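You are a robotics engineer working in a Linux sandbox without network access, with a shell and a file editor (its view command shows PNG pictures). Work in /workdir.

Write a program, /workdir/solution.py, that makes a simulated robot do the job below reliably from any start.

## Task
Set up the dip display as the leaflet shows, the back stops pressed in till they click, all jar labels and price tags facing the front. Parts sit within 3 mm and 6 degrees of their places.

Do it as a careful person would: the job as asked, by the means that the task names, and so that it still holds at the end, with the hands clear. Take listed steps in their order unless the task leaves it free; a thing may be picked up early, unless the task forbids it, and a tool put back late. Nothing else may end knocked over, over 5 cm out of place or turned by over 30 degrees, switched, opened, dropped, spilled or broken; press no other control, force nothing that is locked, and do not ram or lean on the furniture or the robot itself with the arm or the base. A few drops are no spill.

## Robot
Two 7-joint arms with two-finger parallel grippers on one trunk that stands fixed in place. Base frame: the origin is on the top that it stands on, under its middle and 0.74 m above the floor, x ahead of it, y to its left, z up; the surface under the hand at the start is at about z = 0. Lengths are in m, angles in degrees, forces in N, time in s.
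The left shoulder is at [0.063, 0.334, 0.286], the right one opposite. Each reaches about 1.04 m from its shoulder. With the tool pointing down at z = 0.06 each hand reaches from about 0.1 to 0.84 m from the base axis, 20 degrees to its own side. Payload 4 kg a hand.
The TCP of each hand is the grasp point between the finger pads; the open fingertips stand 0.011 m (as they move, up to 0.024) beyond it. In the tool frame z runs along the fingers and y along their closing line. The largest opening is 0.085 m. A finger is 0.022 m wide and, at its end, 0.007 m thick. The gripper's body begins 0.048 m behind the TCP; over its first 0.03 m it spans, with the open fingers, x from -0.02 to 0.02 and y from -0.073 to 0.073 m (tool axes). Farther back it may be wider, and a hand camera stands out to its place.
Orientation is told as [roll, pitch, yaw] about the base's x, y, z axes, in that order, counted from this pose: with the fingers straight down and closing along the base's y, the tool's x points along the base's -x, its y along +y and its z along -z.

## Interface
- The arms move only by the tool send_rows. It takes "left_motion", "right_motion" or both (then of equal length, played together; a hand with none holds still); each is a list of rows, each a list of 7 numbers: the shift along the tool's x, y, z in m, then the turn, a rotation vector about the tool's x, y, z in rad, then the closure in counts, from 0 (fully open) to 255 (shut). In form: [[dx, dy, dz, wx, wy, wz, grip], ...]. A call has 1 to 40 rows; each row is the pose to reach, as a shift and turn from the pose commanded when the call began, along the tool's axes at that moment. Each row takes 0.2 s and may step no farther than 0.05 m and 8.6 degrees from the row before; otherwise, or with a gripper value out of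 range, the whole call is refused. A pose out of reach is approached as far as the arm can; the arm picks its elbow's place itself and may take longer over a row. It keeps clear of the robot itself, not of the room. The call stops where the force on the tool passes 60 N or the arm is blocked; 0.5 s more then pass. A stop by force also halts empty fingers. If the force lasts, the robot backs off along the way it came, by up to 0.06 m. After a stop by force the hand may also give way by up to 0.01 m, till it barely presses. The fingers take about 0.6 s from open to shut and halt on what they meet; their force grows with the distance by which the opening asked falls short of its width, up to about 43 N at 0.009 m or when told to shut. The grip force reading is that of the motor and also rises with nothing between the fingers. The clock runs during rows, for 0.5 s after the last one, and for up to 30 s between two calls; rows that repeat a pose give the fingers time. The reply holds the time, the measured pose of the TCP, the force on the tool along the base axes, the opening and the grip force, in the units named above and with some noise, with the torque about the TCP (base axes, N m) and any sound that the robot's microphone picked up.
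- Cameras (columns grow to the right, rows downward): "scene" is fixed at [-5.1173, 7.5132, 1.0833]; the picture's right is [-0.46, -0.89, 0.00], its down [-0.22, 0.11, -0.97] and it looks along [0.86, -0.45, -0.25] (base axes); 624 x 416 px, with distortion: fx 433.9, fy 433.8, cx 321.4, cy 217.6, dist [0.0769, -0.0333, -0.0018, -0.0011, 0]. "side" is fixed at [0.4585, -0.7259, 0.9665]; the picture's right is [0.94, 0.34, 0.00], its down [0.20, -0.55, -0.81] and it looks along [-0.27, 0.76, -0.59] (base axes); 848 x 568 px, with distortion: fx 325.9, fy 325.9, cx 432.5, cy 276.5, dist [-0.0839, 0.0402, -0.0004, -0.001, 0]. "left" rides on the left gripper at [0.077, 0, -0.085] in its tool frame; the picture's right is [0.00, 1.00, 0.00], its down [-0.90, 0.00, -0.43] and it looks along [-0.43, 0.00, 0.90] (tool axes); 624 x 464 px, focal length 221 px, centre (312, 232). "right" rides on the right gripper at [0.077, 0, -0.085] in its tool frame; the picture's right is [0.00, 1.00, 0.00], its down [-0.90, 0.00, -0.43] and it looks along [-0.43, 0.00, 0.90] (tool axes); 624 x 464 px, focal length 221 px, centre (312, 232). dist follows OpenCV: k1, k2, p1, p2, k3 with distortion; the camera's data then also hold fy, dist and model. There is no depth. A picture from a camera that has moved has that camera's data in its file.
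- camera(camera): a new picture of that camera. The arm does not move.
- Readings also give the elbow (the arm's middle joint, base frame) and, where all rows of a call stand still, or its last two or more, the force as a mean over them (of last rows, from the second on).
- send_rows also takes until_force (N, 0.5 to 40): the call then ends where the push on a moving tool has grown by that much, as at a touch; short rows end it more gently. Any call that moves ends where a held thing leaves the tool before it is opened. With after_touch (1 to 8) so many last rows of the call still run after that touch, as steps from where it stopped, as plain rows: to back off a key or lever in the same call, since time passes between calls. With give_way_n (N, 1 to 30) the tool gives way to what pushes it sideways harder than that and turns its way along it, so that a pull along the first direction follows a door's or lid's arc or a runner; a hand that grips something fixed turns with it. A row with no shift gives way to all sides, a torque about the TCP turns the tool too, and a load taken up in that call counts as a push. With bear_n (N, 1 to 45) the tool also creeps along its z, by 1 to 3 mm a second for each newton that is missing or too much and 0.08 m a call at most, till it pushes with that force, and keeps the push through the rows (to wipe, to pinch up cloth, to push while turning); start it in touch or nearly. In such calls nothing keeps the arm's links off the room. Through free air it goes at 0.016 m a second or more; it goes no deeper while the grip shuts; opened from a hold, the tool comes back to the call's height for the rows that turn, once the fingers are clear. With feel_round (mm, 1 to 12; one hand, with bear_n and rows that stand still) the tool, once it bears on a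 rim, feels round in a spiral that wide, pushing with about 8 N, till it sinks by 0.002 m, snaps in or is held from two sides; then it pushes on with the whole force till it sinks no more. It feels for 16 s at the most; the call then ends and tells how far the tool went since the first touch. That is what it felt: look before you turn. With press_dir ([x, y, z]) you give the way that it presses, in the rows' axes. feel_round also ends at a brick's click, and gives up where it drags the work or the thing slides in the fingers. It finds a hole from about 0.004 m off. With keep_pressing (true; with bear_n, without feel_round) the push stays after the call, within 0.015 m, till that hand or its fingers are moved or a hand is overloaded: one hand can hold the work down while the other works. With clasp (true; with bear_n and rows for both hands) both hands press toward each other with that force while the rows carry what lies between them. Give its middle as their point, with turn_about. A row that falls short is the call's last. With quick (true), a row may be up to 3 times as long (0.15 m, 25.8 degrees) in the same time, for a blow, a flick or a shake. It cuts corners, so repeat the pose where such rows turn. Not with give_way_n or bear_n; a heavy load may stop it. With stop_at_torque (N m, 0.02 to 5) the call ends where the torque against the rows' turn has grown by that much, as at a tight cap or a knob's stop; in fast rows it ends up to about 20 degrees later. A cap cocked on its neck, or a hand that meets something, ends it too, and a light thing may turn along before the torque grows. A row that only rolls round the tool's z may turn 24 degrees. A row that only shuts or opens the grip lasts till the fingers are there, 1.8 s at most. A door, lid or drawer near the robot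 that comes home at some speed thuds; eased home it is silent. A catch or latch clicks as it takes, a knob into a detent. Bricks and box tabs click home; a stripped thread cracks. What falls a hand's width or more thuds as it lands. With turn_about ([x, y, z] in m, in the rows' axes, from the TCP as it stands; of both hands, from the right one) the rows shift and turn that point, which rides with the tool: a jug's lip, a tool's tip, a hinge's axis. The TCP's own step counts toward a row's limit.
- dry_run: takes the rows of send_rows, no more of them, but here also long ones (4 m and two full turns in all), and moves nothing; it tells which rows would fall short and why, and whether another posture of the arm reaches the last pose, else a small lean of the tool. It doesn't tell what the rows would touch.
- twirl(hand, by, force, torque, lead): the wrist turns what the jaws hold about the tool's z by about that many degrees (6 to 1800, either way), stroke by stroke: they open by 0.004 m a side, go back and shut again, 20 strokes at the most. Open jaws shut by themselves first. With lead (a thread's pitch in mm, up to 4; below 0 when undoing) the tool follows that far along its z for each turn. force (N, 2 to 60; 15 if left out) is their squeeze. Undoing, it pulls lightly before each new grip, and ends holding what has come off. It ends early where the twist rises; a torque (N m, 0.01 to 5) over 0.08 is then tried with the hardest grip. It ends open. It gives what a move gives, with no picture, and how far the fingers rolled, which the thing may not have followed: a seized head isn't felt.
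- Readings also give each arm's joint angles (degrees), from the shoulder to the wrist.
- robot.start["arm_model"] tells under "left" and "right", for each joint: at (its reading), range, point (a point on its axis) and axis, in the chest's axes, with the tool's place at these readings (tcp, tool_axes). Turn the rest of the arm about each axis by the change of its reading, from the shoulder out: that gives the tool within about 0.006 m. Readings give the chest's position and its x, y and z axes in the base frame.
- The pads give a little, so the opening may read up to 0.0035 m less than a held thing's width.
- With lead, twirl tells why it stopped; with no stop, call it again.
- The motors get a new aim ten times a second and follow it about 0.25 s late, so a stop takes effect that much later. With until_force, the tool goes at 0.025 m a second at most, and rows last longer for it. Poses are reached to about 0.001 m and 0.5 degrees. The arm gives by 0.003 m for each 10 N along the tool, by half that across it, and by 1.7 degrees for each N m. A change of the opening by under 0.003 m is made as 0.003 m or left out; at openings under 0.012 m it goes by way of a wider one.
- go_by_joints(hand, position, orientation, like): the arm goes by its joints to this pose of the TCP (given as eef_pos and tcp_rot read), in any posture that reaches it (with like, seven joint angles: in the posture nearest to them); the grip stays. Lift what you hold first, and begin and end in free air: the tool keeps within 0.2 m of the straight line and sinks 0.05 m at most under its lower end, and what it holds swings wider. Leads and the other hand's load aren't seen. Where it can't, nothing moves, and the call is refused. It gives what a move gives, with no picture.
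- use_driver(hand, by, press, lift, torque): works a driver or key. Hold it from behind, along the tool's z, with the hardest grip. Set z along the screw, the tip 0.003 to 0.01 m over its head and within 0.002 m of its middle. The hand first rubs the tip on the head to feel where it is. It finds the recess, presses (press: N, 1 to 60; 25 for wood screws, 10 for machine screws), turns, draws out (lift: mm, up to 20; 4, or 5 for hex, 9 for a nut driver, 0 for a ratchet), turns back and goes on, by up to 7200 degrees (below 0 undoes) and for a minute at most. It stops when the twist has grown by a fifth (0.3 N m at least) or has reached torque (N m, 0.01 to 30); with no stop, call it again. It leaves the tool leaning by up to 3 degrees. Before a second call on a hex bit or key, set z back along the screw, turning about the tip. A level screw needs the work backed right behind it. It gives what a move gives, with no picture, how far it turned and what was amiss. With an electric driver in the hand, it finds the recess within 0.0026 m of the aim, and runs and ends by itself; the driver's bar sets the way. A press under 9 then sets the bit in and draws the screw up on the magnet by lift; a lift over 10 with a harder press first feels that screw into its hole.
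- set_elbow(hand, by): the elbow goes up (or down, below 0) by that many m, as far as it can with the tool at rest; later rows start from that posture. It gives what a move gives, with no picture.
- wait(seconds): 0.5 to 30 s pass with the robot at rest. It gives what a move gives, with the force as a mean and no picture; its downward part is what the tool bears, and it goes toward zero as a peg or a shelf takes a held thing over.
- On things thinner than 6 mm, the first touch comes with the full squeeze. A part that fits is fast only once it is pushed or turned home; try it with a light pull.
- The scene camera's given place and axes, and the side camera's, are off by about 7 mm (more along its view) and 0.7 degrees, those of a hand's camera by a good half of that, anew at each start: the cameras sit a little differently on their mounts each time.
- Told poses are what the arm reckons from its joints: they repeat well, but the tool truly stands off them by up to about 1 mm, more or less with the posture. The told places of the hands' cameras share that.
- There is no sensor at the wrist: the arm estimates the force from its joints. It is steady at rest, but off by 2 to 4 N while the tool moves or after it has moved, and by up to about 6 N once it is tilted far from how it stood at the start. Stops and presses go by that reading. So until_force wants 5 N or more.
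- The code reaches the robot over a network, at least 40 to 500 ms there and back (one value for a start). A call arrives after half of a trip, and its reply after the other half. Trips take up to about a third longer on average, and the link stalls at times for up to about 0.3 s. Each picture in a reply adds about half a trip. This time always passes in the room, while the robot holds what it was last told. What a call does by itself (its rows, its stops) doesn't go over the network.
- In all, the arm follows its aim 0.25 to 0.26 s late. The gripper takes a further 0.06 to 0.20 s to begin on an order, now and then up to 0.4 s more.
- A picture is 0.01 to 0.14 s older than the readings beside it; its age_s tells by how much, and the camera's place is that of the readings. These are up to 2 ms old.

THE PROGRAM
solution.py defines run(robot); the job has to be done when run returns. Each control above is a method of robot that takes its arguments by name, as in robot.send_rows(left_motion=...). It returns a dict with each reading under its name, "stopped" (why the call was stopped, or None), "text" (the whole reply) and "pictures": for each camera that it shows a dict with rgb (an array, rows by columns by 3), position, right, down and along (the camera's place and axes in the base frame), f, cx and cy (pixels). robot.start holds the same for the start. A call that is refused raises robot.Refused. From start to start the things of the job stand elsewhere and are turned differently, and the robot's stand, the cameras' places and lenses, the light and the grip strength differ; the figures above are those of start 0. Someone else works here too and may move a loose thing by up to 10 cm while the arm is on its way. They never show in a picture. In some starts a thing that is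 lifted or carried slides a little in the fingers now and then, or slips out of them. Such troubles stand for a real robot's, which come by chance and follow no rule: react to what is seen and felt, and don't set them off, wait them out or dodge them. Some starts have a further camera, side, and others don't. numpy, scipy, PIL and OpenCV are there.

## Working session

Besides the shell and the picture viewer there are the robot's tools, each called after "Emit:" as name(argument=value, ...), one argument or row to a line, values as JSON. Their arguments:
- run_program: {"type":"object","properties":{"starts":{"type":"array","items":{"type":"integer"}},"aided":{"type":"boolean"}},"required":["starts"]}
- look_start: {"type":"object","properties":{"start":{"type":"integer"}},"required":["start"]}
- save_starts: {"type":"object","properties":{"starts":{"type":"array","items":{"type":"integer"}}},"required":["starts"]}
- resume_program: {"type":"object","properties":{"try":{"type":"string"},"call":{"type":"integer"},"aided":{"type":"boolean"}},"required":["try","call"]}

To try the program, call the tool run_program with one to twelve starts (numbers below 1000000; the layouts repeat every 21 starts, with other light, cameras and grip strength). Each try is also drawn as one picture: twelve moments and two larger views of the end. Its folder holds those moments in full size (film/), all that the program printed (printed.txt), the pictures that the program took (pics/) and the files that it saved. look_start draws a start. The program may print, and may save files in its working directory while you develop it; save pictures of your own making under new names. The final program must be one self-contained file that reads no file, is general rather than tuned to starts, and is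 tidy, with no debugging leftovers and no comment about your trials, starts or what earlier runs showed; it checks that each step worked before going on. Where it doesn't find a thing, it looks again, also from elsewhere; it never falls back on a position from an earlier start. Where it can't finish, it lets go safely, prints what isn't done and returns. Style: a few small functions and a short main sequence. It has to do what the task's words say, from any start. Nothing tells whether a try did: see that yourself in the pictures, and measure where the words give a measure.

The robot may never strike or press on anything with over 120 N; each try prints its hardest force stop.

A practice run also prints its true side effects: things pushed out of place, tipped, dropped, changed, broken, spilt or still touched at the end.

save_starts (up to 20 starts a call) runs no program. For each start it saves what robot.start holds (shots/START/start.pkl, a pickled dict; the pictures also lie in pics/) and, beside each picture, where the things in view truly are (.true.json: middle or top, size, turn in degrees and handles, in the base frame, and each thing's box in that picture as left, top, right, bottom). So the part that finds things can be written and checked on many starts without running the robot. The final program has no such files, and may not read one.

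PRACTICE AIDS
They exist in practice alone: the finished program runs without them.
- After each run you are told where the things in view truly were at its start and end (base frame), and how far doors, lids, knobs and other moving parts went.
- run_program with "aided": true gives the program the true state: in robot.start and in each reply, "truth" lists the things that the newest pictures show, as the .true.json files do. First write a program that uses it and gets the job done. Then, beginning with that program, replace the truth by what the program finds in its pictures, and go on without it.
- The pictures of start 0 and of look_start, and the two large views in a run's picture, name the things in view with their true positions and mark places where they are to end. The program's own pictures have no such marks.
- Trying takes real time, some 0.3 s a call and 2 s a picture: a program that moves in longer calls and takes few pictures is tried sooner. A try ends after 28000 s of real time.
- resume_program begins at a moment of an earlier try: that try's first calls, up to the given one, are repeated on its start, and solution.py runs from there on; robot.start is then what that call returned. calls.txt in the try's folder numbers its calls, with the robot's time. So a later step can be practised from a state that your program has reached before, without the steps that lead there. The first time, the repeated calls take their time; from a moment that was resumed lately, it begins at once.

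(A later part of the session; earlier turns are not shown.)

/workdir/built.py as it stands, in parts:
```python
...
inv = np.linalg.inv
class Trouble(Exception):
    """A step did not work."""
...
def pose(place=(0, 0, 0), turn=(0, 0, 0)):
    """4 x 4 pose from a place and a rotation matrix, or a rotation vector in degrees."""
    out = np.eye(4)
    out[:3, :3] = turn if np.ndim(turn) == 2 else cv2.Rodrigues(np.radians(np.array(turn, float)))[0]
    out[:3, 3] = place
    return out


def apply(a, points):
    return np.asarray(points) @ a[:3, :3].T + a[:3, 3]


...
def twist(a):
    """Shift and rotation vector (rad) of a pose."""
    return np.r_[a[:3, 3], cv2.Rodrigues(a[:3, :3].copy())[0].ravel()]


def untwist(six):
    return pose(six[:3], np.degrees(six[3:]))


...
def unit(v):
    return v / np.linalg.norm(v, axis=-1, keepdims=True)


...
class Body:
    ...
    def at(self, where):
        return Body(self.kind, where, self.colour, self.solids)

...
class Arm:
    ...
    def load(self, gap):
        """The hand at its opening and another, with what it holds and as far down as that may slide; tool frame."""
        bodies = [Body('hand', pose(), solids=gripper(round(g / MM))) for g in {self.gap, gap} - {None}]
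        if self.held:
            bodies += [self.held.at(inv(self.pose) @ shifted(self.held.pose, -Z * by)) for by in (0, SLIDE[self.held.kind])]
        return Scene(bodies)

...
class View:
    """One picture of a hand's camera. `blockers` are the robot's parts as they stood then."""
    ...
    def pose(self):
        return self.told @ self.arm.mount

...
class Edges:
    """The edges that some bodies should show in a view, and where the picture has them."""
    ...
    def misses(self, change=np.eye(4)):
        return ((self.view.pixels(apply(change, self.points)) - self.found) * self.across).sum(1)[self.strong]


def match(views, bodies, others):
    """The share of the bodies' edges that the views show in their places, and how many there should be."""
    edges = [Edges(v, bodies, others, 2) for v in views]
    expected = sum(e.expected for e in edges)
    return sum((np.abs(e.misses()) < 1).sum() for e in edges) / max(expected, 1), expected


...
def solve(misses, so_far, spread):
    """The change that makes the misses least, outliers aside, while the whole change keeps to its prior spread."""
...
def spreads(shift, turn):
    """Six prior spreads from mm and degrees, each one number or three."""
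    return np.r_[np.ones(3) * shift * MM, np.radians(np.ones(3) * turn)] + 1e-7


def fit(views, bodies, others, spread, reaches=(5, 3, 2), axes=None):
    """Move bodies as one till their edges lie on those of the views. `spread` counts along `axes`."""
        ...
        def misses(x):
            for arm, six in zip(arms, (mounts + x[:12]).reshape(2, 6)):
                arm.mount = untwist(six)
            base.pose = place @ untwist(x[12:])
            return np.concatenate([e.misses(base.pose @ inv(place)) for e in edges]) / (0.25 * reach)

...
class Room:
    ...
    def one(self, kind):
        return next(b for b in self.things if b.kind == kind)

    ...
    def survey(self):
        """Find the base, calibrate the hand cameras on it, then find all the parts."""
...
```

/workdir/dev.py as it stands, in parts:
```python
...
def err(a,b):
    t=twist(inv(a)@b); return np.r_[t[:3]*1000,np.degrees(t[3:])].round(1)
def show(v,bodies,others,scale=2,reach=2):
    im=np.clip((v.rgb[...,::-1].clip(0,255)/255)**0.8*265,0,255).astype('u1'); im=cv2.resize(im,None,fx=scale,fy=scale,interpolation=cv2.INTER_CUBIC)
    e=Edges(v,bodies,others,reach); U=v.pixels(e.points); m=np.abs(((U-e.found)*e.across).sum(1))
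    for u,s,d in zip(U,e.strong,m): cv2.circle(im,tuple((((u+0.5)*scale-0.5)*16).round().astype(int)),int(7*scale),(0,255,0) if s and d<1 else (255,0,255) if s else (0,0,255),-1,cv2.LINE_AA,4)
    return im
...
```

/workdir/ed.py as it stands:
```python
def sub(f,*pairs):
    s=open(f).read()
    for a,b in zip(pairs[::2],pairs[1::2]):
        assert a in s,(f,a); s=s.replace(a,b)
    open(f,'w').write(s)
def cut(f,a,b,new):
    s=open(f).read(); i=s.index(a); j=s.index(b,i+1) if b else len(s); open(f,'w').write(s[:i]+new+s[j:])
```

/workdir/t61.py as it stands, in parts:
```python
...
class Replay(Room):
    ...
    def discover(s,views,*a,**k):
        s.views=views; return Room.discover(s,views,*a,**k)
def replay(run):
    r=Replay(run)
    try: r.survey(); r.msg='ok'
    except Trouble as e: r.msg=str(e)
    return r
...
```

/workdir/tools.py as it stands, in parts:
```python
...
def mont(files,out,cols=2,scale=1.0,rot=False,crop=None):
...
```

View /workdir/m1.png

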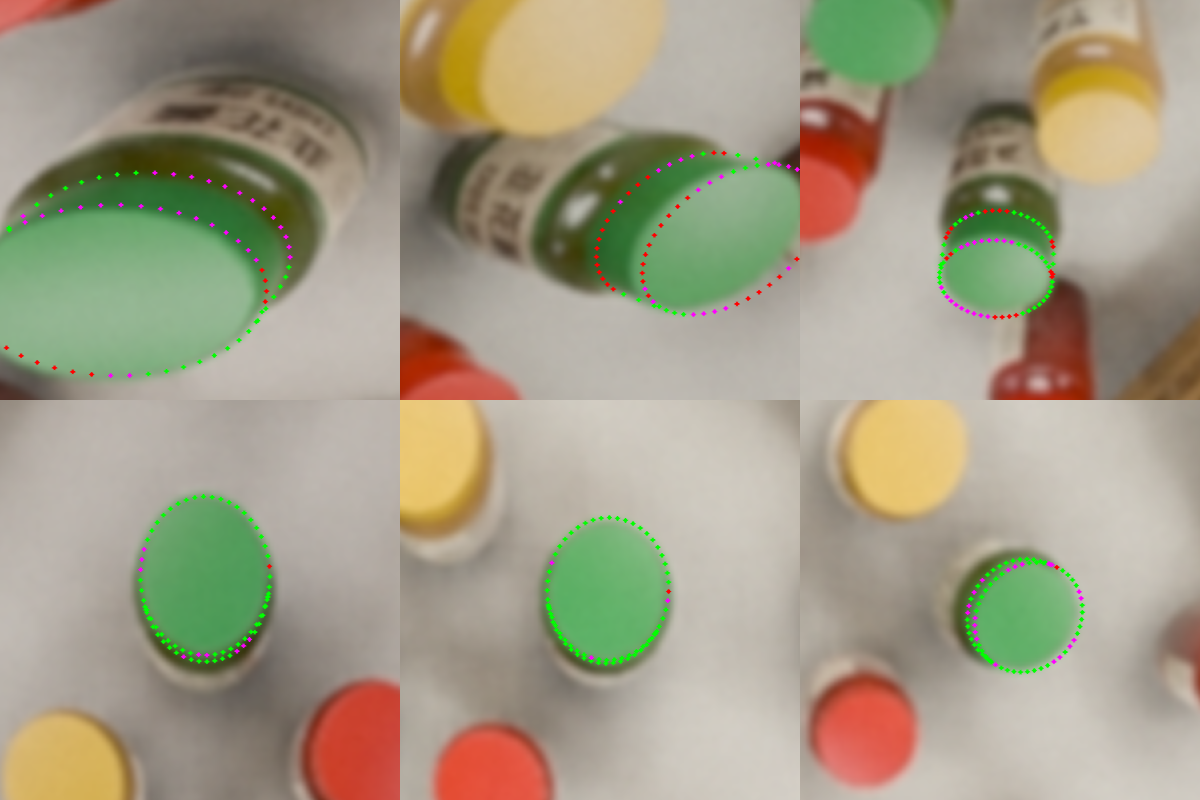

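```bash
cd /workdir; diff src_bak4/a_geom.py src/a_geom.py | head -80; grep -h "= calibrate" runs/*/log.txt | sed 's/.*-> //' | tr '\n' ' '; grep -n "def discover" -A22 src_bak4/e_room.py
```

```text
93c93
<              white=(222, 218, 212), black=(48, 46, 46), blue=(140, 166, 182), rail=(190, 50, 42), groove=(70, 10, 8),
---
>              white=(222, 218, 212), black=(48, 46, 46), blue=(160, 180, 192), rail=(190, 50, 42), groove=(70, 10, 8),
151c151
<                 slab([(-13, 17), (14, 17), (2, 54), (-13, 54)], 6, 'black'), box(8, 5, (0, 12), 'black', 3)]
---
>                 slab([(-13, 17), (14, 17), (2, 56), (-13, 56)], 6, 'black'), box(8, 5, (0, 12), 'black', 3)]
247c247,251
<     def moved(self, shift, turn):
---
>     def plain(self):
>         """A copy of it without its white label or pole."""
>         return Body(self.kind, self.pose, self.colour, self.solids[:1] if self.kind in ('tag', 'flag') else self.solids)
> 
>     def moved(self, shift, turn=(0, 0, 0)):
253a258,261
> 
>     @property
>     def size(self):
>         return np.ptp(np.vstack([solid.corners for solid in self.solids]), axis=0)
[0.904 4787] (0.6s) [0.896 4776] (0.6s) [0.881 4757] (0.6s) [0.905 4697] (0.6s) [0.905 4785] (0.6s) [0.902 4710] (0.6s) [0.903 4581] (0.6s) [0.879 4704] (0.7s) [0.883 4802] (0.7s) [0.906 4841] (0.6s) [0.898 4647] (0.7s) [0.879 4758] (0.7s) [0.915 4758] (0.6s) [0.883 4779] (0.7s) 0.902 (1.8s) 0.907 (1.9s) 0.889 (1.8s) 0.896 (1.9s) 0.907 (1.8s) 0.905 (1.9s) 0.903 (1.9s) 0.893 (1.9s) 0.904 (1.7s) 0.899 (1.6s) 0.917 (1.6s) 0.879 (1.5s) 0.916 (1.6s) 0.895 (1.6s) 0.9 (1.6s) 0.897 (1.6s) 0.906 (1.6s) 0.902 (2.1s) 0.894 (2.1s) 0.908 (1.7s) 0.9 (1.9s) 0.896 (1.9s) 0.901 (1.9s) 0.896 (1.9s) 0.912 (1.7s) 0.892 (1.8s) 0.915 (1.8s) 0.89 (1.8s) 0.86 (2.2s) 0.919 (2.1s) 0.88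 (1.9s) 0.908 (2.3s) 0.902 (2.0s) 0.931 (2.1s) 0.894 (2.0s) 0.848 (2.0s) 0.874 (1.9s) 0.91 (2.0s) 0.838 (2.0s) 0.893 (1.9s) 0.856 (1.9s) 0.813 (1.7s) 0.893 (2.0s) 0.865 (1.7s) 102:    def discover(self, views, bodies, yaws, most=3):
103-        """Add bodies to the things where the views show them; look from elsewhere if they don't."""
104-        for radius in (0.22, 0.4, None):
105-            best = 0.4, None
106-            for trial in self.places(views, bodies, yaws):
107-                clearest = sorted(views, key=lambda v: -clarity(v, trial, self.things))[:most]
108-                share, count = fit(clearest, trial, self.things, spreads((8, 8, 0), (0, 0, 4)), (7, 4, 2, 2))
109-                best = max(best, (share * count / (count + 20), trial), key=lambda option: option[0])
110-                if best[0] > 0.6:
111-                    break
112-            if found := best[1]:
113-                for part in found[1:]:
114-                    part.holder = found[0]
115-                self.things += found
116-                return found[0]
117-            if radius:
118-                views += self.sweep(radius, (-50, -10, 30, 70))
119-        raise Trouble(f'cannot find the {bodies[0]}')
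120-
121-    def survey(self):
122-        """Find the base, calibrate the hand cameras on it, then find all the parts."""
123-        self.go(self.arms[0], self.arms[0].rest)
124-        views = self.sweep(0.3, (65, 15, -35))
```

```bash
cd /workdir; grep -H "= calibrate" runs/02[0-8]*/log.txt | sed 's/\/log.*-> / /; s/runs\///; s/ (.*//' | tr '\n' ' '; echo; sed -n '/^--- 32 /,/^--- 39 /p' runs/028_start87/texts.txt | cut -c1-260 | grep -v "chest\|torque\|elbow\|grip_force\|finger_gap\|^left"| head -70; ls runs/028_start87/pics | head -20
```

```text
020_start22 0.902 020_start26 0.894 021_start45 0.908 022_start22 0.9 022_start26 0.896 023_start22 0.901 023_start26 0.896 024_start44 0.912 024_start49 0.892 025_start44 0.915 025_start49 0.89 026_start64 0.86 026_start70 0.919 026_start73 0.88 026_start75 0.908 026_start77 0.902 026_start78 0.931 027_start84 0.894 027_start86 0.848 027_start89 0.874 027_start91 0.91 027_start94 0.838 027_start96 0.893 028_start100 0.856 028_start112 0.813 028_start84 0.893 028_start87 0.865 
--- 32 dry_run [('right_motion', 15)]
every row is in reach
--- 33 send_rows [('right_motion', 12)]
t: 48.7
right_eef_pos: [0.2277, 0.1532, 0.234]
right_tcp_rot: [0.1, 0.0, -140.1]
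right_ft_force: [0.4, -1.3, 0.9]
right_joint angles: [59.2, 32.4, -19.7, 78.0, 11.1, 71.6, -39.7]
right joints allow a turn about the tool's z of: [180.0, -250.0]
--- 34 camera [('camera', 'right')]
taken
--- 35 dry_run [('right_motion', 26)]
every row is in reach
--- 36 send_rows [('right_motion', 20)]
t: 53.8
right_eef_pos: [0.3408, 0.2219, 0.2347]
right_tcp_rot: [-0.1, 0.2, -0.7]
right_ft_force: [-2.1, -0.1, 0.7]
right_joint angles: [47.7, 53.2, -46.1, 47.3, 35.0, 90.0, 99.7]
right joints allow a turn about the tool's z of: [300.0, -80.0]
--- 37 send_rows [('right_motion', 3)]
t: 55.8
right_eef_pos: [0.3585, 0.2311, 0.2358]
right_tcp_rot: [0.2, -0.1, 19.7]
right_ft_force: [-1.3, 0.6, -1.0]
right_joint angles: [48.0, 56.0, -48.4, 41.7, 38.4, 92.7, 121.9]
right joints allow a turn about the tool's z of: [320.0, -60.0]
--- 38 camera [('camera', 'right')]
taken
000_left.json
000_left.png
000_right.json
000_right.png
000_scene.json
000_scene.png
000_side.json
000_side.png
013_left.json
013_left.png
016_left.json
016_left.png
020_left.json
020_left.png
028_right.json
028_right.png
033_right.json
033_right.png
037_right.json
037_right.png
```

```bash
cd /workdir; cat runs/028_start112/pics/000_right.json; echo; cat runs/028_start87/pics/037_right.json; echo; python - <<'EOF'
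import json,glob
for f in sorted(glob.glob('runs/02[4-8]*/pics/000_right.json')):
    d=json.load(open(f)); e=json.load(open(f.replace('right','left'))); print(f.split('/')[1],[(k,d[k],e[k]) for k in d if k not in ('position','right','down','along','camera','name')])
EOF
```

```text
{"position": [0.4319, -0.5415, 0.3248], "right": [0.0056, 1.0, -0.0045], "down": [0.9006, -0.0032, 0.4346], "along": [0.4346, -0.0065, -0.9006], "f": 220.6, "cx": 312.0, "cy": 232.0, "age_s": 0.039}
{"position": [0.369, -0.1147, 0.4652], "right": [0.5726, -0.8199, -0.0014], "down": [-0.7425, -0.5192, 0.4233], "along": [-0.3478, -0.2413, -0.906], "f": 220.6, "cx": 312.0, "cy": 232.0, "age_s": 0.039}
024_start44 [('f', 220.6, 220.6), ('cx', 312.0, 312.0), ('cy', 232.0, 232.0), ('age_s', 0.025, 0.028)]
024_start49 [('f', 220.6, 220.6), ('cx', 312.0, 312.0), ('cy', 232.0, 232.0), ('age_s', 0.031, 0.044)]
025_start44 [('f', 220.6, 220.6), ('cx', 312.0, 312.0), ('cy', 232.0, 232.0), ('age_s', 0.025, 0.028)]
025_start49 [('f', 220.6, 220.6), ('cx', 312.0, 312.0), ('cy', 232.0, 232.0), ('age_s', 0.031, 0.044)]
026_start64 [('f', 220.6, 220.6), ('cx', 312.0, 312.0), ('cy', 232.0, 232.0), ('age_s', 0.101, 0.085)]
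026_start70 [('f', 220.6, 220.6), ('cx', 312.0, 312.0), ('cy', 232.0, 232.0), ('age_s', 0.026, 0.047)]
026_start73 [('f', 220.6, 220.6), ('cx', 312.0, 312.0), ('cy', 232.0, 232.0), ('age_s', 0.017, 0.044)]
026_start75 [('f', 220.6, 220.6), ('cx', 312.0, 312.0), ('cy', 232.0, 232.0), ('age_s', 0.054, 0.049)]
026_start77 [('f', 220.6, 220.6), ('cx', 312.0, 312.0), ('cy', 232.0, 232.0), ('age_s', 0.107, 0.092)]
026_start78 [('f', 220.6, 220.6), ('cx', 312.0, 312.0), ('cy', 232.0, 232.0), ('age_s', 0.097, 0.124)]
027_start84 [('f', 220.6, 220.6), ('cx', 312.0, 312.0), ('cy', 232.0, 232.0), ('age_s', 0.03, 0.028)]
027_start86 [('f', 220.6, 220.6), ('cx', 312.0, 312.0), ('cy', 232.0, 232.0), ('age_s', 0.02, 0.048)]
027_start89 [('f', 220.6, 220.6), ('cx', 312.0, 312.0), ('cy', 232.0, 232.0), ('age_s', 0.033, 0.029)]
027_start91 [('f', 220.6, 220.6), ('cx', 312.0, 312.0), ('cy', 232.0, 232.0), ('age_s', 0.09, 0.106)]
027_start94 [('f', 220.6, 220.6), ('cx', 312.0, 312.0), ('cy', 232.0, 232.0), ('age_s', 0.129, 0.136)]
027_start96 [('f', 220.6, 220.6), ('cx', 312.0, 312.0), ('cy', 232.0, 232.0), ('age_s', 0.018, 0.04)]
028_start100 [('f', 220.6, 220.6), ('cx', 312.0, 312.0), ('cy', 232.0, 232.0), ('age_s', 0.045, 0.043)]
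028_start112 [('f', 220.6, 220.6), ('cx', 312.0, 312.0), ('cy', 232.0, 232.0), ('age_s', 0.039, 0.028)]
028_start84 [('f', 220.6, 220.6), ('cx', 312.0, 312.0), ('cy', 232.0, 232.0), ('age_s', 0.03, 0.028)]
028_start87 [('f', 220.6, 220.6), ('cx', 312.0, 312.0), ('cy', 232.0, 232.0), ('age_s', 0.042, 0.048)]
```

```bash
cd /workdir; cat > t64.py <<'EOF'
from t61 import *
np.set_printoptions(suppress=True,precision=2,linewidth=200)
run=sys.argv[1]; r=replay(run); print(run,r.msg)
print([err(np.eye(4),a.mount) for a in r.arms], err(np.eye(4),r.one('base').pose))
base=r.one('base'); oth=[r.one('table')]
for v in r.views[:14]:
    m0=match([v],[base],oth); b=base.at(base.pose)
    m1=fit([v],[b],oth,spreads(5,1),(4,2,2),v.pose)
    e=Edges(v,[b],oth,2)
    print(v.n,v.arm.name,np.round(m0,2),np.round(m1,2),'rms %.2f'%np.sqrt(np.median(e.misses()**2)),err(inv(v.pose)@base.pose@inv(base.pose)@v.pose,inv(v.pose)@b.pose@inv(base.pose)@v.pose),err(base.pose,b.pose))
ims=[show(v,[base],oth,2) for v in (r.views[7],r.views[8])]
mont(ims,'m1.png',1)
EOF
export OMP_NUM_THREADS=1; (python t64.py 026_start78 > o1.txt 2>&1 & sleep 3; python t64.py 028_start112 > o2.txt 2>&1; wait); cat o1.txt o2.txt; python t64.py 028_start112 >/dev/null
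```

```text
026_start78 ok
[array([ 2. , -5.2,  6.2,  0.1,  0.1, -0.1]), array([ 2.1, -1.2,  1.9, -0.1, -0.2, -0.1])] [ 290.8 -199.3   -0.     0.    -0.     0. ]
14 left [  0.94 393.  ] [  0.97 385.  ] rms 0.12 [-0.9  0.2  3.9  0.   0.2  0.1] [ 0.1 -1.8 -2.3 -0.1 -0.2 -0. ]
18 left [  0.95 993.  ] [  0.95 992.  ] rms 0.11 [-1.1  2.  -1.4  0.2  0.  -0. ] [ 0.4  1.1  1.   0.1 -0.2  0. ]
22 left [  0.98 842.  ] [  0.98 842.  ] rms 0.08 [-0.   0.9  0.9  0.1  0.  -0. ] [ 0.   0.1 -0.2 -0.1 -0.1  0. ]
30 right [  0.96 826.  ] [  0.96 825.  ] rms 0.11 [ 2.3  0.8 -0.6  0.1 -0.2 -0. ] [-0.  -0.5  1.3  0.  -0.2 -0.1]
34 right [   0.94 1005.  ] [   0.95 1006.  ] rms 0.10 [-0.6  0.3 -1.   0.1  0.1 -0. ] [ 0.4 -0.3  0.6 -0.1 -0.   0. ]
38 right [  0.91 956.  ] [  0.91 962.  ] rms 0.09 [-1.4  2.9  0.4  0.3  0.2  0.1] [-0.   0.1  0.3  0.1 -0.4  0. ]
42 right [  0.93 921.  ] [  0.93 923.  ] rms 0.12 [-1.   1.7  1.   0.3  0.1  0.1] [-0.3 -0.1 -0.2  0.1 -0.3 -0. ]
47 right [  0.93 893.  ] [  0.95 892.  ] rms 0.11 [ 0.9 -0.6 -0.7 -0.1 -0.1 -0.1] [-0.3 -0.2  0.3 -0.  -0.2 -0. ]
53 right [  0.91 790.  ] [  0.91 790.  ] rms 0.11 [-2.  -1.1 -0.5 -0.3  0.2  0.2] [ 0.1 -0.4 -0.   0.1 -0.4 -0.1]
59 right [  0.93 897.  ] [  0.93 897.  ] rms 0.11 [ 1.8  0.4  0.2  0.1 -0.3 -0.1] [ 0.1 -0.3 -0.   0.  -0.3 -0. ]
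69 left [  0.93 920.  ] [  0.93 920.  ] rms 0.07 [-1.3  1.6  0.6  0.3  0.2  0.1] [-0.   0.   0.1  0.  -0.4 -0. ]
74 left [  0.92 791.  ] [  0.92 791.  ] rms 0.08 [ 0.2 -0.8 -0.6 -0.2  0.   0. ] [-0.1  0.5  0.2  0.2 -0.1  0. ]
78 left [  0.93 899.  ] [  0.93 899.  ] rms 0.07 [ 0.5  0.4 -0.   0.1 -0.1 -0. ] [ 0.1  0.1  0.2 -0.  -0.1 -0. ]
82 left [  0.92 951.  ] [  0.92 951.  ] rms 0.11 [ 0.7 -0.3 -0.  -0.1 -0.2  0. ] [ 0.2  0.1  0.   0.1 -0.2 -0. ]
028_start112 cannot find the yellow jar
[array([ 2.1, -1.9, -2.2,  0.2, -0.2, -0.2]), array([-1. ,  2.6, -2.3, -0.4,  0.2, -0. ])] [290.8 -99.7  -0.    0.   -0.    0.1]
11 left [  0.89 407.  ] [  0.9 401. ] rms 0.19 [-0.7  2.9  0.8  0.2  0.3  0.2] [ 0.5 -2.1  0.2  0.  -0.3 -0. ]
14 left [   0.91 1026.  ] [   0.91 1028.  ] rms 0.20 [-0.9 -0.6  1.1  0.   0.1  0.1] [ 0.1 -0.1 -0.2 -0.1 -0.  -0. ]
17 left [  0.94 974.  ] [  0.94 942.  ] rms 0.16 [ 0.6 -0.2  1.9  0.1  0.   0.1] [-0.9 -0.6 -1.6 -0.1 -0.  -0.1]
23 right [  0.95 637.  ] [  0.95 635.  ] rms 0.16 [ 2.2  0.5 -0.8  0.  -0.2 -0. ] [-0.  -0.6  1.5  0.  -0.2 -0.1]
26 right [  0.92 929.  ] [  0.94 930.  ] rms 0.13 [-0.3  1.4 -4.2  0.2  0.2  0.1] [ 1.5 -1.7  2.9 -0.2 -0.1  0. ]
29 right [  0.89 962.  ] [  0.9 955. ] rms 0.13 [-2.   3.  -2.2  0.3  0.3  0.2] [ 1.2 -0.1  2.7 -0.1 -0.5 -0. ]
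32 right [  0.8 930. ] [  0.92 927.  ] rms 0.21 [-1.4  2.4 -2.   0.4  0.3  0.1] [ 0.9  0.2  2.8 -0.  -0.5 -0. ]
36 right [  0.74 877.  ] [  0.89 883.  ] rms 0.22 [ 1.  -1.1 -3.  -0.6 -0.  -0.1] [-0.2  1.2  2.2  0.2 -0.5  0.2]
41 right [  0.63 898.  ] [  0.93 905.  ] rms 0.20 [ 2.6  1.6 -2.3 -0.  -0.7 -0.4] [ 1.2  1.5  2.8  0.4 -0.6  0. ]
45 right [  0.8 773. ] [  0.9 774. ] rms 0.18 [-2.8 -1.6 -3.4 -0.7  0.4  0.2] [ 0.7 -0.7  2.3 -0.1 -0.9  0. ]
55 left [  0.84 922.  ] [  0.91 925.  ] rms 0.26 [-3.6  0.6  2.   0.1  0.5  0.3] [-1.  -0.3 -1.6 -0.2 -0.5 -0.1]
59 left [  0.85 811.  ] [  0.91 811.  ] rms 0.24 [ 2.5 -2.2  0.5 -0.2 -0.4 -0.2] [-0.7 -0.4 -1.4 -0.  -0.4  0. ]
62 left [  0.87 932.  ] [  0.91 935.  ] rms 0.27 [ 1.7  1.   1.8  0.2 -0.2 -0. ] [-0.6 -0.3 -1.2 -0.  -0.3 -0.1]
66 left [  0.82 801.  ] [  0.89 809.  ] rms 0.23 [-2.6 -3.3 -0.2 -0.5  0.3  0.2] [-0.6 -0.5 -1.2  0.2 -0.6 -0.1]
```

View /workdir/m1.png

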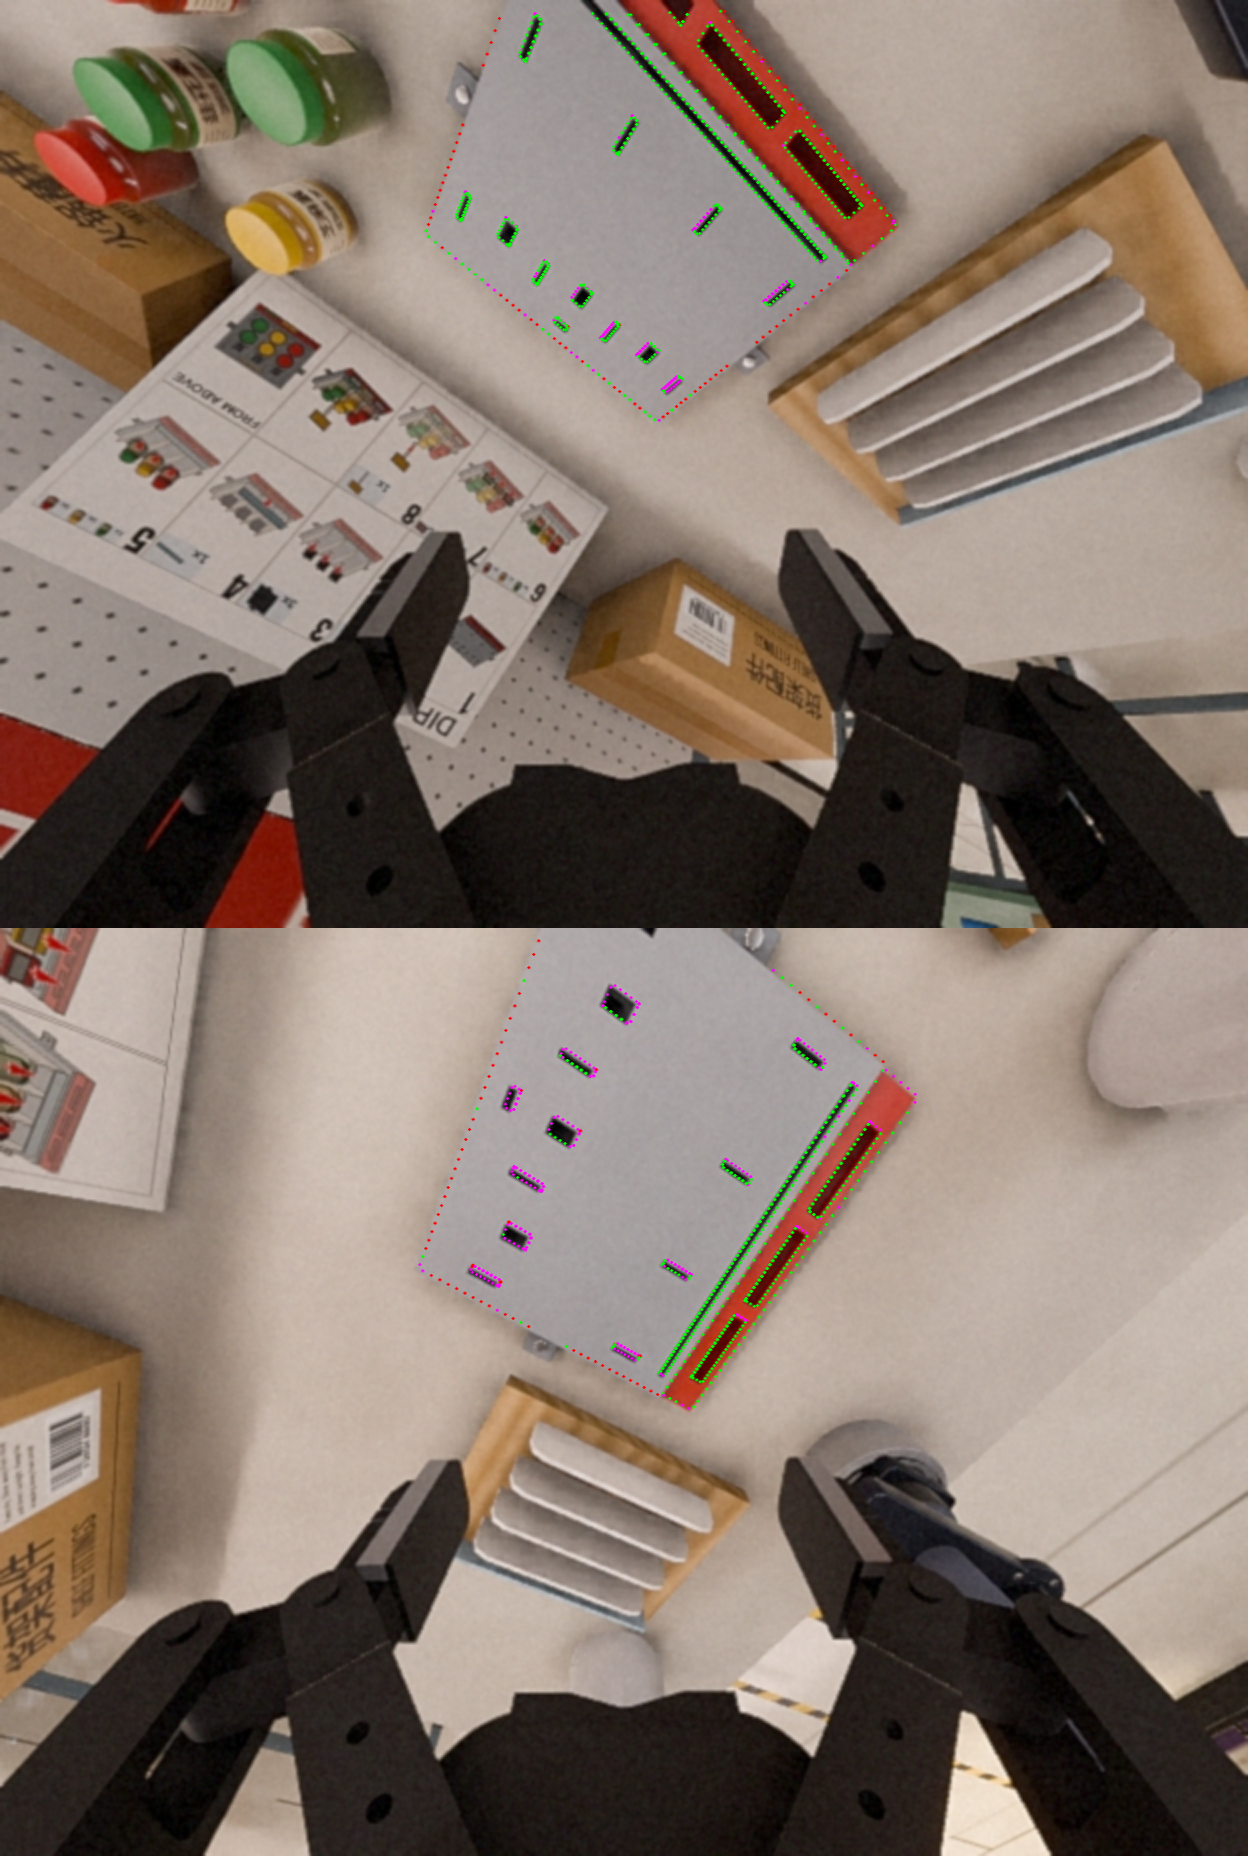

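```bash
cd /workdir; cat > t65.py <<'EOF'
from t61 import *
import built
np.set_printoptions(suppress=True,precision=2,linewidth=200)
def pixels(s,points):
    local=apply(inv(s.pose),points); u=local[...,:2]/np.maximum(local[...,2:],1e-4); L=s.arm.lens
    r2=np.minimum((u**2).sum(-1,keepdims=True),4)
    return u*s.f*(1+L[0]+np.array([1,-1])*L[4]+L[3]*r2)+s.centre+L[1:3]
View.pixels=pixels
for run in sys.argv[1:]:
    r=Replay(run)
    for a in r.arms: a.lens=np.zeros(5)
    r.discover=lambda views,b,*a,**k:(Replay.discover(r,views,b,*a,**k) if b[0].kind=='base' else (_ for _ in ()).throw(Trouble('x')))
    try: r.survey()
    except Trouble: pass
    views,base,arms,others=r.views[:14],r.one('base'),r.arms,[r.one('table')]
    m0=[round(match([v for v in views if v.arm is arm],[base],others)[0],2) for arm in arms]
    one=np.r_[spreads(4,0.5),0.01,2,2,0.005,0.003]; spread=np.r_[one,one,spreads((5,5,0),(0,0,2))]
    for reach in (4,3,2,2):
        edges=[Edges(v,[base],others,reach) for v in views]
        mounts,place=np.concatenate([np.r_[twist(a.mount),a.lens] for a in arms]),base.pose
        def misses(x):
            for arm,six in zip(arms,(mounts+x[:22]).reshape(2,11)): arm.mount=untwist(six[:6]); arm.lens=six[6:]
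            base.pose=place@untwist(x[22:])
            return np.concatenate([e.misses(base.pose@inv(place)) for e in edges])/(0.25*reach)
        misses(solve(misses,np.r_[mounts,np.zeros(6)],spread))
    for a,m in zip(arms,m0):
        print(run,a.name[0],m,round(match([v for v in views if v.arm is a],[base],others)[0],2),err(np.eye(4),a.mount),a.lens*[100,1,1,100,100],flush=True)
EOF
export OMP_NUM_THREADS=1; (python t65.py 026_start78 026_start64 026_start70 027_start94 027_start86 024_start44 > o1.txt 2>&1 & sleep 3; python t65.py 028_start112 028_start100 028_start87 027_start89 027_start84 026_start73 > o2.txt 2>&1; wait); cat o1.txt o2.txt
```

```text
026_start78 l 0.94 0.72 [-5.2 -7.   8.5  0.5  0.8  0.3] [-0.61 -2.89 -4.08  0.36  0.53]
026_start78 r 0.93 0.93 [ 2.2 -1.3  0.5 -0.1 -0.2 -0. ] [ 0.43  0.01 -0.02  0.02 -0.02]
026_start64 l 0.9 0.26 [ 0.7 -2.2  7.2 -0.5 -0.3  0.4] [-1.15 -1.63  4.93 -0.55  0.51]
026_start64 r 0.86 0.63 [-2.8 -0.3 -3.1 -0.8 -0.   0.1] [ 0.71 -0.69  1.94  0.25 -0.12]
026_start70 l 0.92 0.92 [-2.  -1.6  0.3  0.1 -0.4  0.4] [-0.2  -0.08 -0.05 -0.07 -0.02]
026_start70 r 0.92 0.92 [-0.9 -1.  -1.  -0.3 -0.2 -0.1] [-0.51  0.4  -0.19 -0.16 -0.02]
027_start94 l 0.9 0.39 [-1.6 -7.3  2.8  0.1  0.2 -0. ] [-1.12  4.7  -4.18  0.24  0.13]
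027_start94 r 0.84 0.24 [-10.8  -2.1  -4.8  -0.3   0.2  -0.3] [ 0.78 -5.71 -2.37  0.5   0.43]
027_start86 l 0.92 0.93 [ 0.6 -2.3 -7.2 -0.1  0.1  0.1] [ 0.26 -0.1   0.46 -0.09 -0.04]
027_start86 r 0.85 0.62 [-4.3 -2.2  5.2 -0.2 -0.6  0.5] [-0.79 -4.7  -2.33  0.06 -0.06]
024_start44 l 0.91 0.92 [-0.4 -2.5  0.  -0.1 -0.   0.3] [ 0.16 -0.1   0.43 -0.13 -0.02]
024_start44 r 0.91 0.91 [ 1.2 -0.5  7.   0.  -0.5  0. ] [ 0.16 -0.3   0.06 -0.01 -0.02]
028_start112 l 0.88 0.02 [-2.7  7.1 -2.7  0.2  0.3 -0.2] [-0.63 -1.01  6.43 -0.68  0.93]
028_start112 r 0.81 0.45 [ 0.6 -0.2 -1.3 -0.   1.  -0.2] [ 0.21  5.65 -4.06  0.53 -0.25]
028_start100 l 0.9 0.13 [ 3.7 -0.3  0.9  1.1 -1.5 -0.1] [ 2.11 -2.81 -3.09 -0.7   0.51]
028_start100 r 0.86 0.86 [-2.1 -0.8  0.  -0.3 -0.3  0.1] [ 0.34 -0.17  0.56 -0.48 -0.03]
028_start87 l 0.87 0.51 [ 2.  -5.   8.6 -0.4 -0.   0. ] [-0.38  0.92  3.68 -0.93 -0.28]
028_start87 r 0.86 0.54 [ 1.5  0.6  0.8  0.1 -0.1  0.7] [-0.93 -1.89  3.19 -0.78 -0.38]
027_start89 l 0.87 0.2 [-0.4  6.1 -3.8 -0.9 -0.5 -0.1] [ 1.55 -4.37  4.1  -2.09  0.67]
027_start89 r 0.91 0.81 [-1.8 -4.9  2.3 -0.4  0.   0.1] [-0.88  0.02 -0.27 -0.61 -0.37]
027_start84 l 0.89 0.83 [ 0.7 -1.1  3.9 -0.4  0.3 -0.3] [ 0.08  0.9   0.37 -0.11  0.03]
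027_start84 r 0.91 0.05 [-5.9 -6.2 -3.2 -0.9 -0.5 -0.1] [ 0.22 -4.69  0.12  0.4  -0.04]
026_start73 l 0.93 0.91 [-1.5  0.5 -4.1  0.9  0.2  0.1] [ 0.1   0.38 -0.52  0.1   0.  ]
026_start73 r 0.88 0.89 [-1.2  0.7  0.2 -0.3 -0.1 -0.5] [-1.06  0.2   0.18 -0.63  0.05]
```

```bash
cd /workdir; python - <<'EOF'
from ed import *
sub('t65.py',"View.pixels=pixels\n","""View.pixels=pixels
def rays(s,px):
    L=s.arm.lens; d=(px-s.centre-L[1:3])/s.f; u=d
    for _ in range(3): u=d/(1+L[0]+np.array([1,-1])*L[4]+L[3]*np.minimum((u**2).sum(-1,keepdims=True),4))
    return unit(np.c_[u,np.ones(len(u))]@s.pose[:3,:3].T)
View.rays=rays
""","one=np.r_[spreads(4,0.5),0.01,2,2,0.005,0.003]","one=np.r_[spreads(4,0.5),eval(os.environ['P'])]")
EOF
export OMP_NUM_THREADS=1; export P="0.01,2,2,0.01,0.003"; (python t65.py 026_start78 026_start64 026_start70 027_start94 027_start86 024_start44 > o1.txt 2>&1 & sleep 3; python t65.py 028_start112 028_start100 028_start87 027_start89 027_start84 026_start73 > o2.txt 2>&1; wait); cat o1.txt o2.txt
```

```text
026_start78 l 0.94 0.94 [ 2.8 -6.   9.   0.2 -0.1 -0.2] [-0.92 -0.32 -1.08 -0.04 -0.1 ]
026_start78 r 0.93 0.93 [ 2.3 -1.3 -1.1 -0.4 -0.2 -0.1] [ 0.8  -0.19  1.01 -0.   -0.06]
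026_start64 l 0.9 0.9 [-0.1 -3.   2.9 -0.5  0.1  0.3] [-0.09 -0.55  1.92 -0.08  0.21]
026_start64 r 0.86 0.86 [-2.7 -0.2 -1.6 -0.7  0.1  0.1] [ 0.36 -0.28  1.34 -0.31 -0.08]
026_start70 l 0.92 0.92 [-1.9 -1.8  0.4  0.2 -0.4  0.4] [-0.22 -0.02 -0.35 -0.03 -0.02]
026_start70 r 0.92 0.92 [-0.6 -0.9 -1.2 -0.2 -0.2 -0.1] [-0.41  0.63 -0.36 -0.04 -0.02]
027_start94 l 0.9 0.9 [ 0.8 -3.9  0.4  0.2  0.3 -0.1] [ 0.35  2.55 -1.12  0.23  0.03]
027_start94 r 0.84 0.86 [ 2.4  3.1  4.3  0.9  0.2 -0.6] [-1.9   0.93 -2.73 -0.04  0.  ]
027_start86 l 0.92 0.92 [ 0.8 -1.9 -7.4  0.   0.1  0.1] [ 0.23 -0.12 -0.03  0.05 -0.03]
027_start86 r 0.85 0.84 [-3.9 -2.8  6.1 -0.1 -0.3  0.4] [-0.54 -0.89 -1.4  -0.01 -0.05]
024_start44 l 0.91 0.92 [-0.5 -2.5 -0.2 -0.2 -0.   0.3] [ 0.21 -0.14  0.64 -0.17 -0.02]
024_start44 r 0.91 0.91 [ 1.2 -0.5  7.   0.  -0.5  0.1] [ 0.16 -0.27  0.09 -0.   -0.02]
028_start112 l 0.88 0.9 [ 3.  -2.1 -1.3  0.3 -0.2 -0.2] [-0.38  0.2  -0.72 -0.09  0.02]
028_start112 r 0.81 0.79 [  0.8   3.8 -10.9  -0.6  -0.3  -0.1] [ 2.2  -0.64  1.36  0.89  0.16]
028_start100 l 0.9 0.91 [ 2.4 -4.6 -3.7 -0.5  0.  -0.2] [ 1.    1.74  1.71 -0.26 -0.1 ]
028_start100 r 0.86 0.86 [-2.  -0.4  0.7 -0.1 -0.3  0.1] [-0.02  0.02 -0.08 -0.04  0.01]
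028_start87 l 0.87 0.88 [-0.9 -6.2  7.9  0.2  0.3  0.1] [-0.41 -0.27 -1.26 -0.07 -0.04]
028_start87 r 0.86 0.86 [ 3.   1.2  3.8  0.6 -0.3  0.5] [-0.76 -0.14  0.1  -0.07 -0.03]
027_start89 l 0.87 0.88 [ 3.4  2.6  5.   0.8 -0.1 -0.3] [-0.52  0.1  -1.88 -0.25  0.03]
027_start89 r 0.91 0.91 [-2.2 -4.1  2.  -0.4  0.3 -0. ] [-0.53 -0.04  0.44 -0.29 -0.17]
027_start84 l 0.89 0.89 [ 0.1 -2.   3.  -0.5  0.2 -0.2] [ 0.2   0.68  0.68 -0.11 -0.09]
027_start84 r 0.91 0.9 [-1.7 -3.  -3.9 -0.5 -0.4 -0.2] [ 0.48 -0.33  1.14 -0.06  0.01]
026_start73 l 0.93 0.93 [-1.6  0.4 -3.8  0.9  0.2  0.1] [ 0.01  0.32 -0.54  0.09  0.  ]
026_start73 r 0.88 0.88 [-1.5  0.2  0.8 -0.3 -0.1 -0.5] [-1.08  0.01 -0.24 -0.65 -0.03]
```

```bash
cd /workdir; python - <<'EOF'
from ed import *
sub('t65.py',"for run in sys.argv[1:]:","""def solve(misses,so_far,spread):
    x=np.zeros(len(spread)); m=misses(x); J=np.stack([(misses(e*spread*0.01)-m)/0.01 for e in np.eye(len(x))],1)
    for _ in range(30):
        w=1/(1+(m+J@x)**2); x=-np.linalg.solve(J.T@(w[:,None]*J)+np.eye(len(x)),J.T@(w*m)+so_far/spread)
    return x*spread
for run in sys.argv[1:]:""","spreads((5,5,0),(0,0,2))","eval(os.environ['B'])","a.lens*[100,1,1,100,100],flush=True)","a.lens*[100,1,1,100,100],err(np.eye(4),base.pose)[2:],flush=True)")
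EOF
export OMP_NUM_THREADS=1; R="026_start78 027_start94 028_start112 028_start100 028_start87"; (P="1e-7,1e-7,1e-7,1e-7,1e-7" B="spreads((5,5,0),(0,0,2))" python t65.py $R > o1.txt 2>&1 & sleep 3; P="1e-7,1e-7,1e-7,1e-7,1e-7" B="spreads((5,5,0),(1,1,2))" python t65.py $R > o2.txt 2>&1; wait); cat o1.txt; echo; cat o2.txt;  (P="0.01,1e-7,1e-7,1e-7,1e-7" B="spreads((5,5,0),(1,1,2))" python t65.py $R > o1.txt 2>&1 & sleep 3; P="0.01,2,2,0.01,0.003" B="spreads((5,5,0),(1,1,2))" python t65.py $R > o2.txt 2>&1; wait); echo; cat o1.txt; echo; cat o2.txt
```

```text
026_start78 l 0.94 0.94 [ 2.  -5.2  6.2  0.1  0.1 -0.1] [-0. -0.  0.  0. -0.] [-0.  0. -0.  0.]
026_start78 r 0.93 0.93 [ 2.1 -1.2  1.9 -0.1 -0.2 -0.1] [ 0. -0. -0.  0. -0.] [-0.  0. -0.  0.]
027_start94 l 0.9 0.9 [-0.5 -3.   0.4  0.  -0.1 -0. ] [-0.  0. -0. -0.  0.] [-0.  0.  0.  0.]
027_start94 r 0.84 0.84 [ 2.6  2.6 -3.4  0.1 -0.1 -0.5] [-0.  0. -0. -0.  0.] [-0.  0.  0.  0.]
028_start112 l 0.88 0.89 [ 2.3 -1.8 -2.5  0.2 -0.2 -0.2] [-0.  0. -0. -0.  0.] [-0.   0.  -0.   0.1]
028_start112 r 0.81 0.8 [-1.3  2.8 -2.7 -0.4  0.2 -0. ] [ 0.  0. -0.  0.  0.] [-0.   0.  -0.   0.1]
028_start100 l 0.9 0.9 [ 2.4 -4.1  0.1  0.  -0.4 -0.2] [-0.  0.  0.  0. -0.] [ 0.  -0.  -0.  -0.1]
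028_start100 r 0.86 0.85 [-1.9 -0.4  0.5 -0.1 -0.3  0.1] [ 0. -0. -0. -0.  0.] [ 0.  -0.  -0.  -0.1]
028_start87 l 0.87 0.87 [-1.  -5.7  5.7 -0.   0.3  0.1] [ 0. -0. -0. -0.  0.] [-0.  0. -0. -0.]
028_start87 r 0.86 0.86 [ 3.9  0.9  1.7  0.6 -0.5  0.5] [-0. -0.  0. -0.  0.] [-0.  0. -0. -0.]

026_start78 l 0.94 0.94 [ 2.  -5.2  6.3  0.1  0.1 -0.1] [-0. -0.  0.  0. -0.] [-0.   0.  -0.2  0. ]
026_start78 r 0.93 0.93 [ 2.2 -1.2  2.  -0.1 -0.2 -0.1] [ 0. -0. -0.  0. -0.] [-0.   0.  -0.2  0. ]
027_start94 l 0.9 0.91 [-0.5 -2.9  0.3  0.  -0.1 -0. ] [-0.  0. -0. -0.  0.] [ 0.   0.2  0.2 -0. ]
027_start94 r 0.84 0.83 [ 2.5  2.6 -3.4  0.1 -0.1 -0.5] [-0.  0. -0. -0.  0.] [ 0.   0.2  0.2 -0. ]
028_start112 l 0.88 0.87 [ 1.9 -1.9 -1.8  0.2 -0.1 -0.1] [-0.  0. -0. -0.  0.] [-0.  -0.  -0.4  0.1]
028_start112 r 0.81 0.82 [-0.5  2.7 -2.3 -0.3  0.2 -0.1] [ 0.  0. -0.  0.  0.] [-0.  -0.  -0.4  0.1]
028_start100 l 0.9 0.9 [ 2.4 -4.1  0.1  0.  -0.4 -0.2] [-0.  0.  0.  0. -0.] [ 0.  -0.1 -0.  -0.1]
028_start100 r 0.86 0.86 [-1.9 -0.4  0.5 -0.1 -0.3  0.1] [ 0. -0. -0. -0.  0.] [ 0.  -0.1 -0.  -0.1]
028_start87 l 0.87 0.87 [-1.2 -5.7  5.8 -0.   0.3  0.2] [ 0. -0. -0. -0.  0.] [-0.   0.1 -0.3 -0.1]
028_start87 r 0.86 0.86 [ 4.   0.9  1.8  0.6 -0.5  0.5] [-0. -0.  0. -0.  0.] [-0.   0.1 -0.3 -0.1]

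026_start78 l 0.94 0.94 [ 2.4 -5.   7.6  0.1  0.1 -0.1] [-0.48 -0.   -0.    0.   -0.  ] [-0.   0.  -0.2 -0. ]
026_start78 r 0.93 0.93 [ 2.5 -1.3  0.6 -0.1 -0.2 -0.1] [ 0.5 -0.   0.   0.  -0. ] [-0.   0.  -0.2 -0. ]
027_start94 l 0.9 0.9 [-0.1 -2.6  2.   0.1 -0.2 -0. ] [-0.63  0.   -0.   -0.    0.  ] [ 0.   0.2  0.2 -0. ]
027_start94 r 0.84 0.84 [ 2.   3.2 -0.2  0.2 -0.  -0.5] [-1.06  0.   -0.   -0.    0.  ] [ 0.   0.2  0.2 -0. ]
028_start112 l 0.88 0.9 [ 2.4 -1.5 -1.8  0.3 -0.2 -0.2] [-0.23  0.   -0.   -0.    0.  ] [-0.  -0.  -0.4  0.1]
028_start112 r 0.81 0.79 [ 0.4  2.7 -6.7 -0.4 -0.  -0.1] [1.47 0.   0.   0.   0.  ] [-0.  -0.  -0.4  0.1]
028_start100 l 0.9 0.9 [ 2.5 -4.   0.4  0.  -0.4 -0.2] [-0.1  0.   0.   0.  -0. ] [-0.  -0.1 -0.  -0.1]
028_start100 r 0.86 0.86 [-1.9 -0.4  0.5 -0.1 -0.3  0.1] [ 0.01 -0.   -0.   -0.    0.  ] [-0.  -0.1 -0.  -0.1]
028_start87 l 0.87 0.88 [-1.3 -5.8  5.2 -0.   0.4  0.2] [ 0.24 -0.   -0.   -0.    0.  ] [-0.   0.  -0.3 -0. ]
028_start87 r 0.86 0.86 [ 3.4  1.2  3.7  0.6 -0.4  0.5] [-0.69 -0.    0.   -0.   -0.  ] [-0.   0.  -0.3 -0. ]

026_start78 l 0.94 0.94 [ 2.7 -6.   9.3  0.2 -0.1 -0.2] [-1.01 -0.35 -1.12 -0.   -0.09] [-0.   0.1 -0.2 -0. ]
026_start78 r 0.93 0.93 [ 2.3 -1.5 -0.6 -0.3 -0.3 -0.1] [ 0.75 -0.26  0.76 -0.01 -0.08] [-0.   0.1 -0.2 -0. ]
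027_start94 l 0.9 0.91 [ 0.7 -3.8  1.   0.3  0.3 -0.1] [ 0.08  2.48 -1.44  0.34  0.03] [0.  0.2 0.2 0.1]
027_start94 r 0.84 0.86 [ 2.3  3.6  4.2  0.8  0.1 -0.6] [-1.94  0.65 -2.26 -0.13  0.06] [0.  0.2 0.2 0.1]
028_start112 l 0.88 0.9 [ 2.8 -1.8 -2.1  0.3 -0.2 -0.2] [ 0.01  0.39 -0.32 -0.17  0.02] [-0.  -0.2 -0.4  0.1]
028_start112 r 0.81 0.81 [  1.3   3.4 -10.6  -0.5  -0.1  -0.1] [ 2.1  -0.02  1.05  0.92  0.1 ] [-0.  -0.2 -0.4  0.1]
028_start100 l 0.9 0.91 [ 2.4 -4.6 -4.  -0.5  0.  -0.2] [ 1.09  1.77  2.06 -0.37 -0.09] [ 0.  -0.2 -0.  -0. ]
028_start100 r 0.86 0.85 [-1.9 -0.3  1.2 -0.1 -0.3  0.1] [-0.21 -0.01 -0.21  0.04  0.03] [ 0.  -0.2 -0.  -0. ]
028_start87 l 0.87 0.88 [-1.1 -6.4  8.1  0.3  0.3  0.1] [-0.37 -0.26 -1.65 -0.02 -0.07] [-0.   0.1 -0.3 -0. ]
028_start87 r 0.86 0.86 [ 3.1  1.4  3.3  0.6 -0.3  0.5] [-0.56 -0.12  0.47 -0.11 -0.01] [-0.   0.1 -0.3 -0. ]
```

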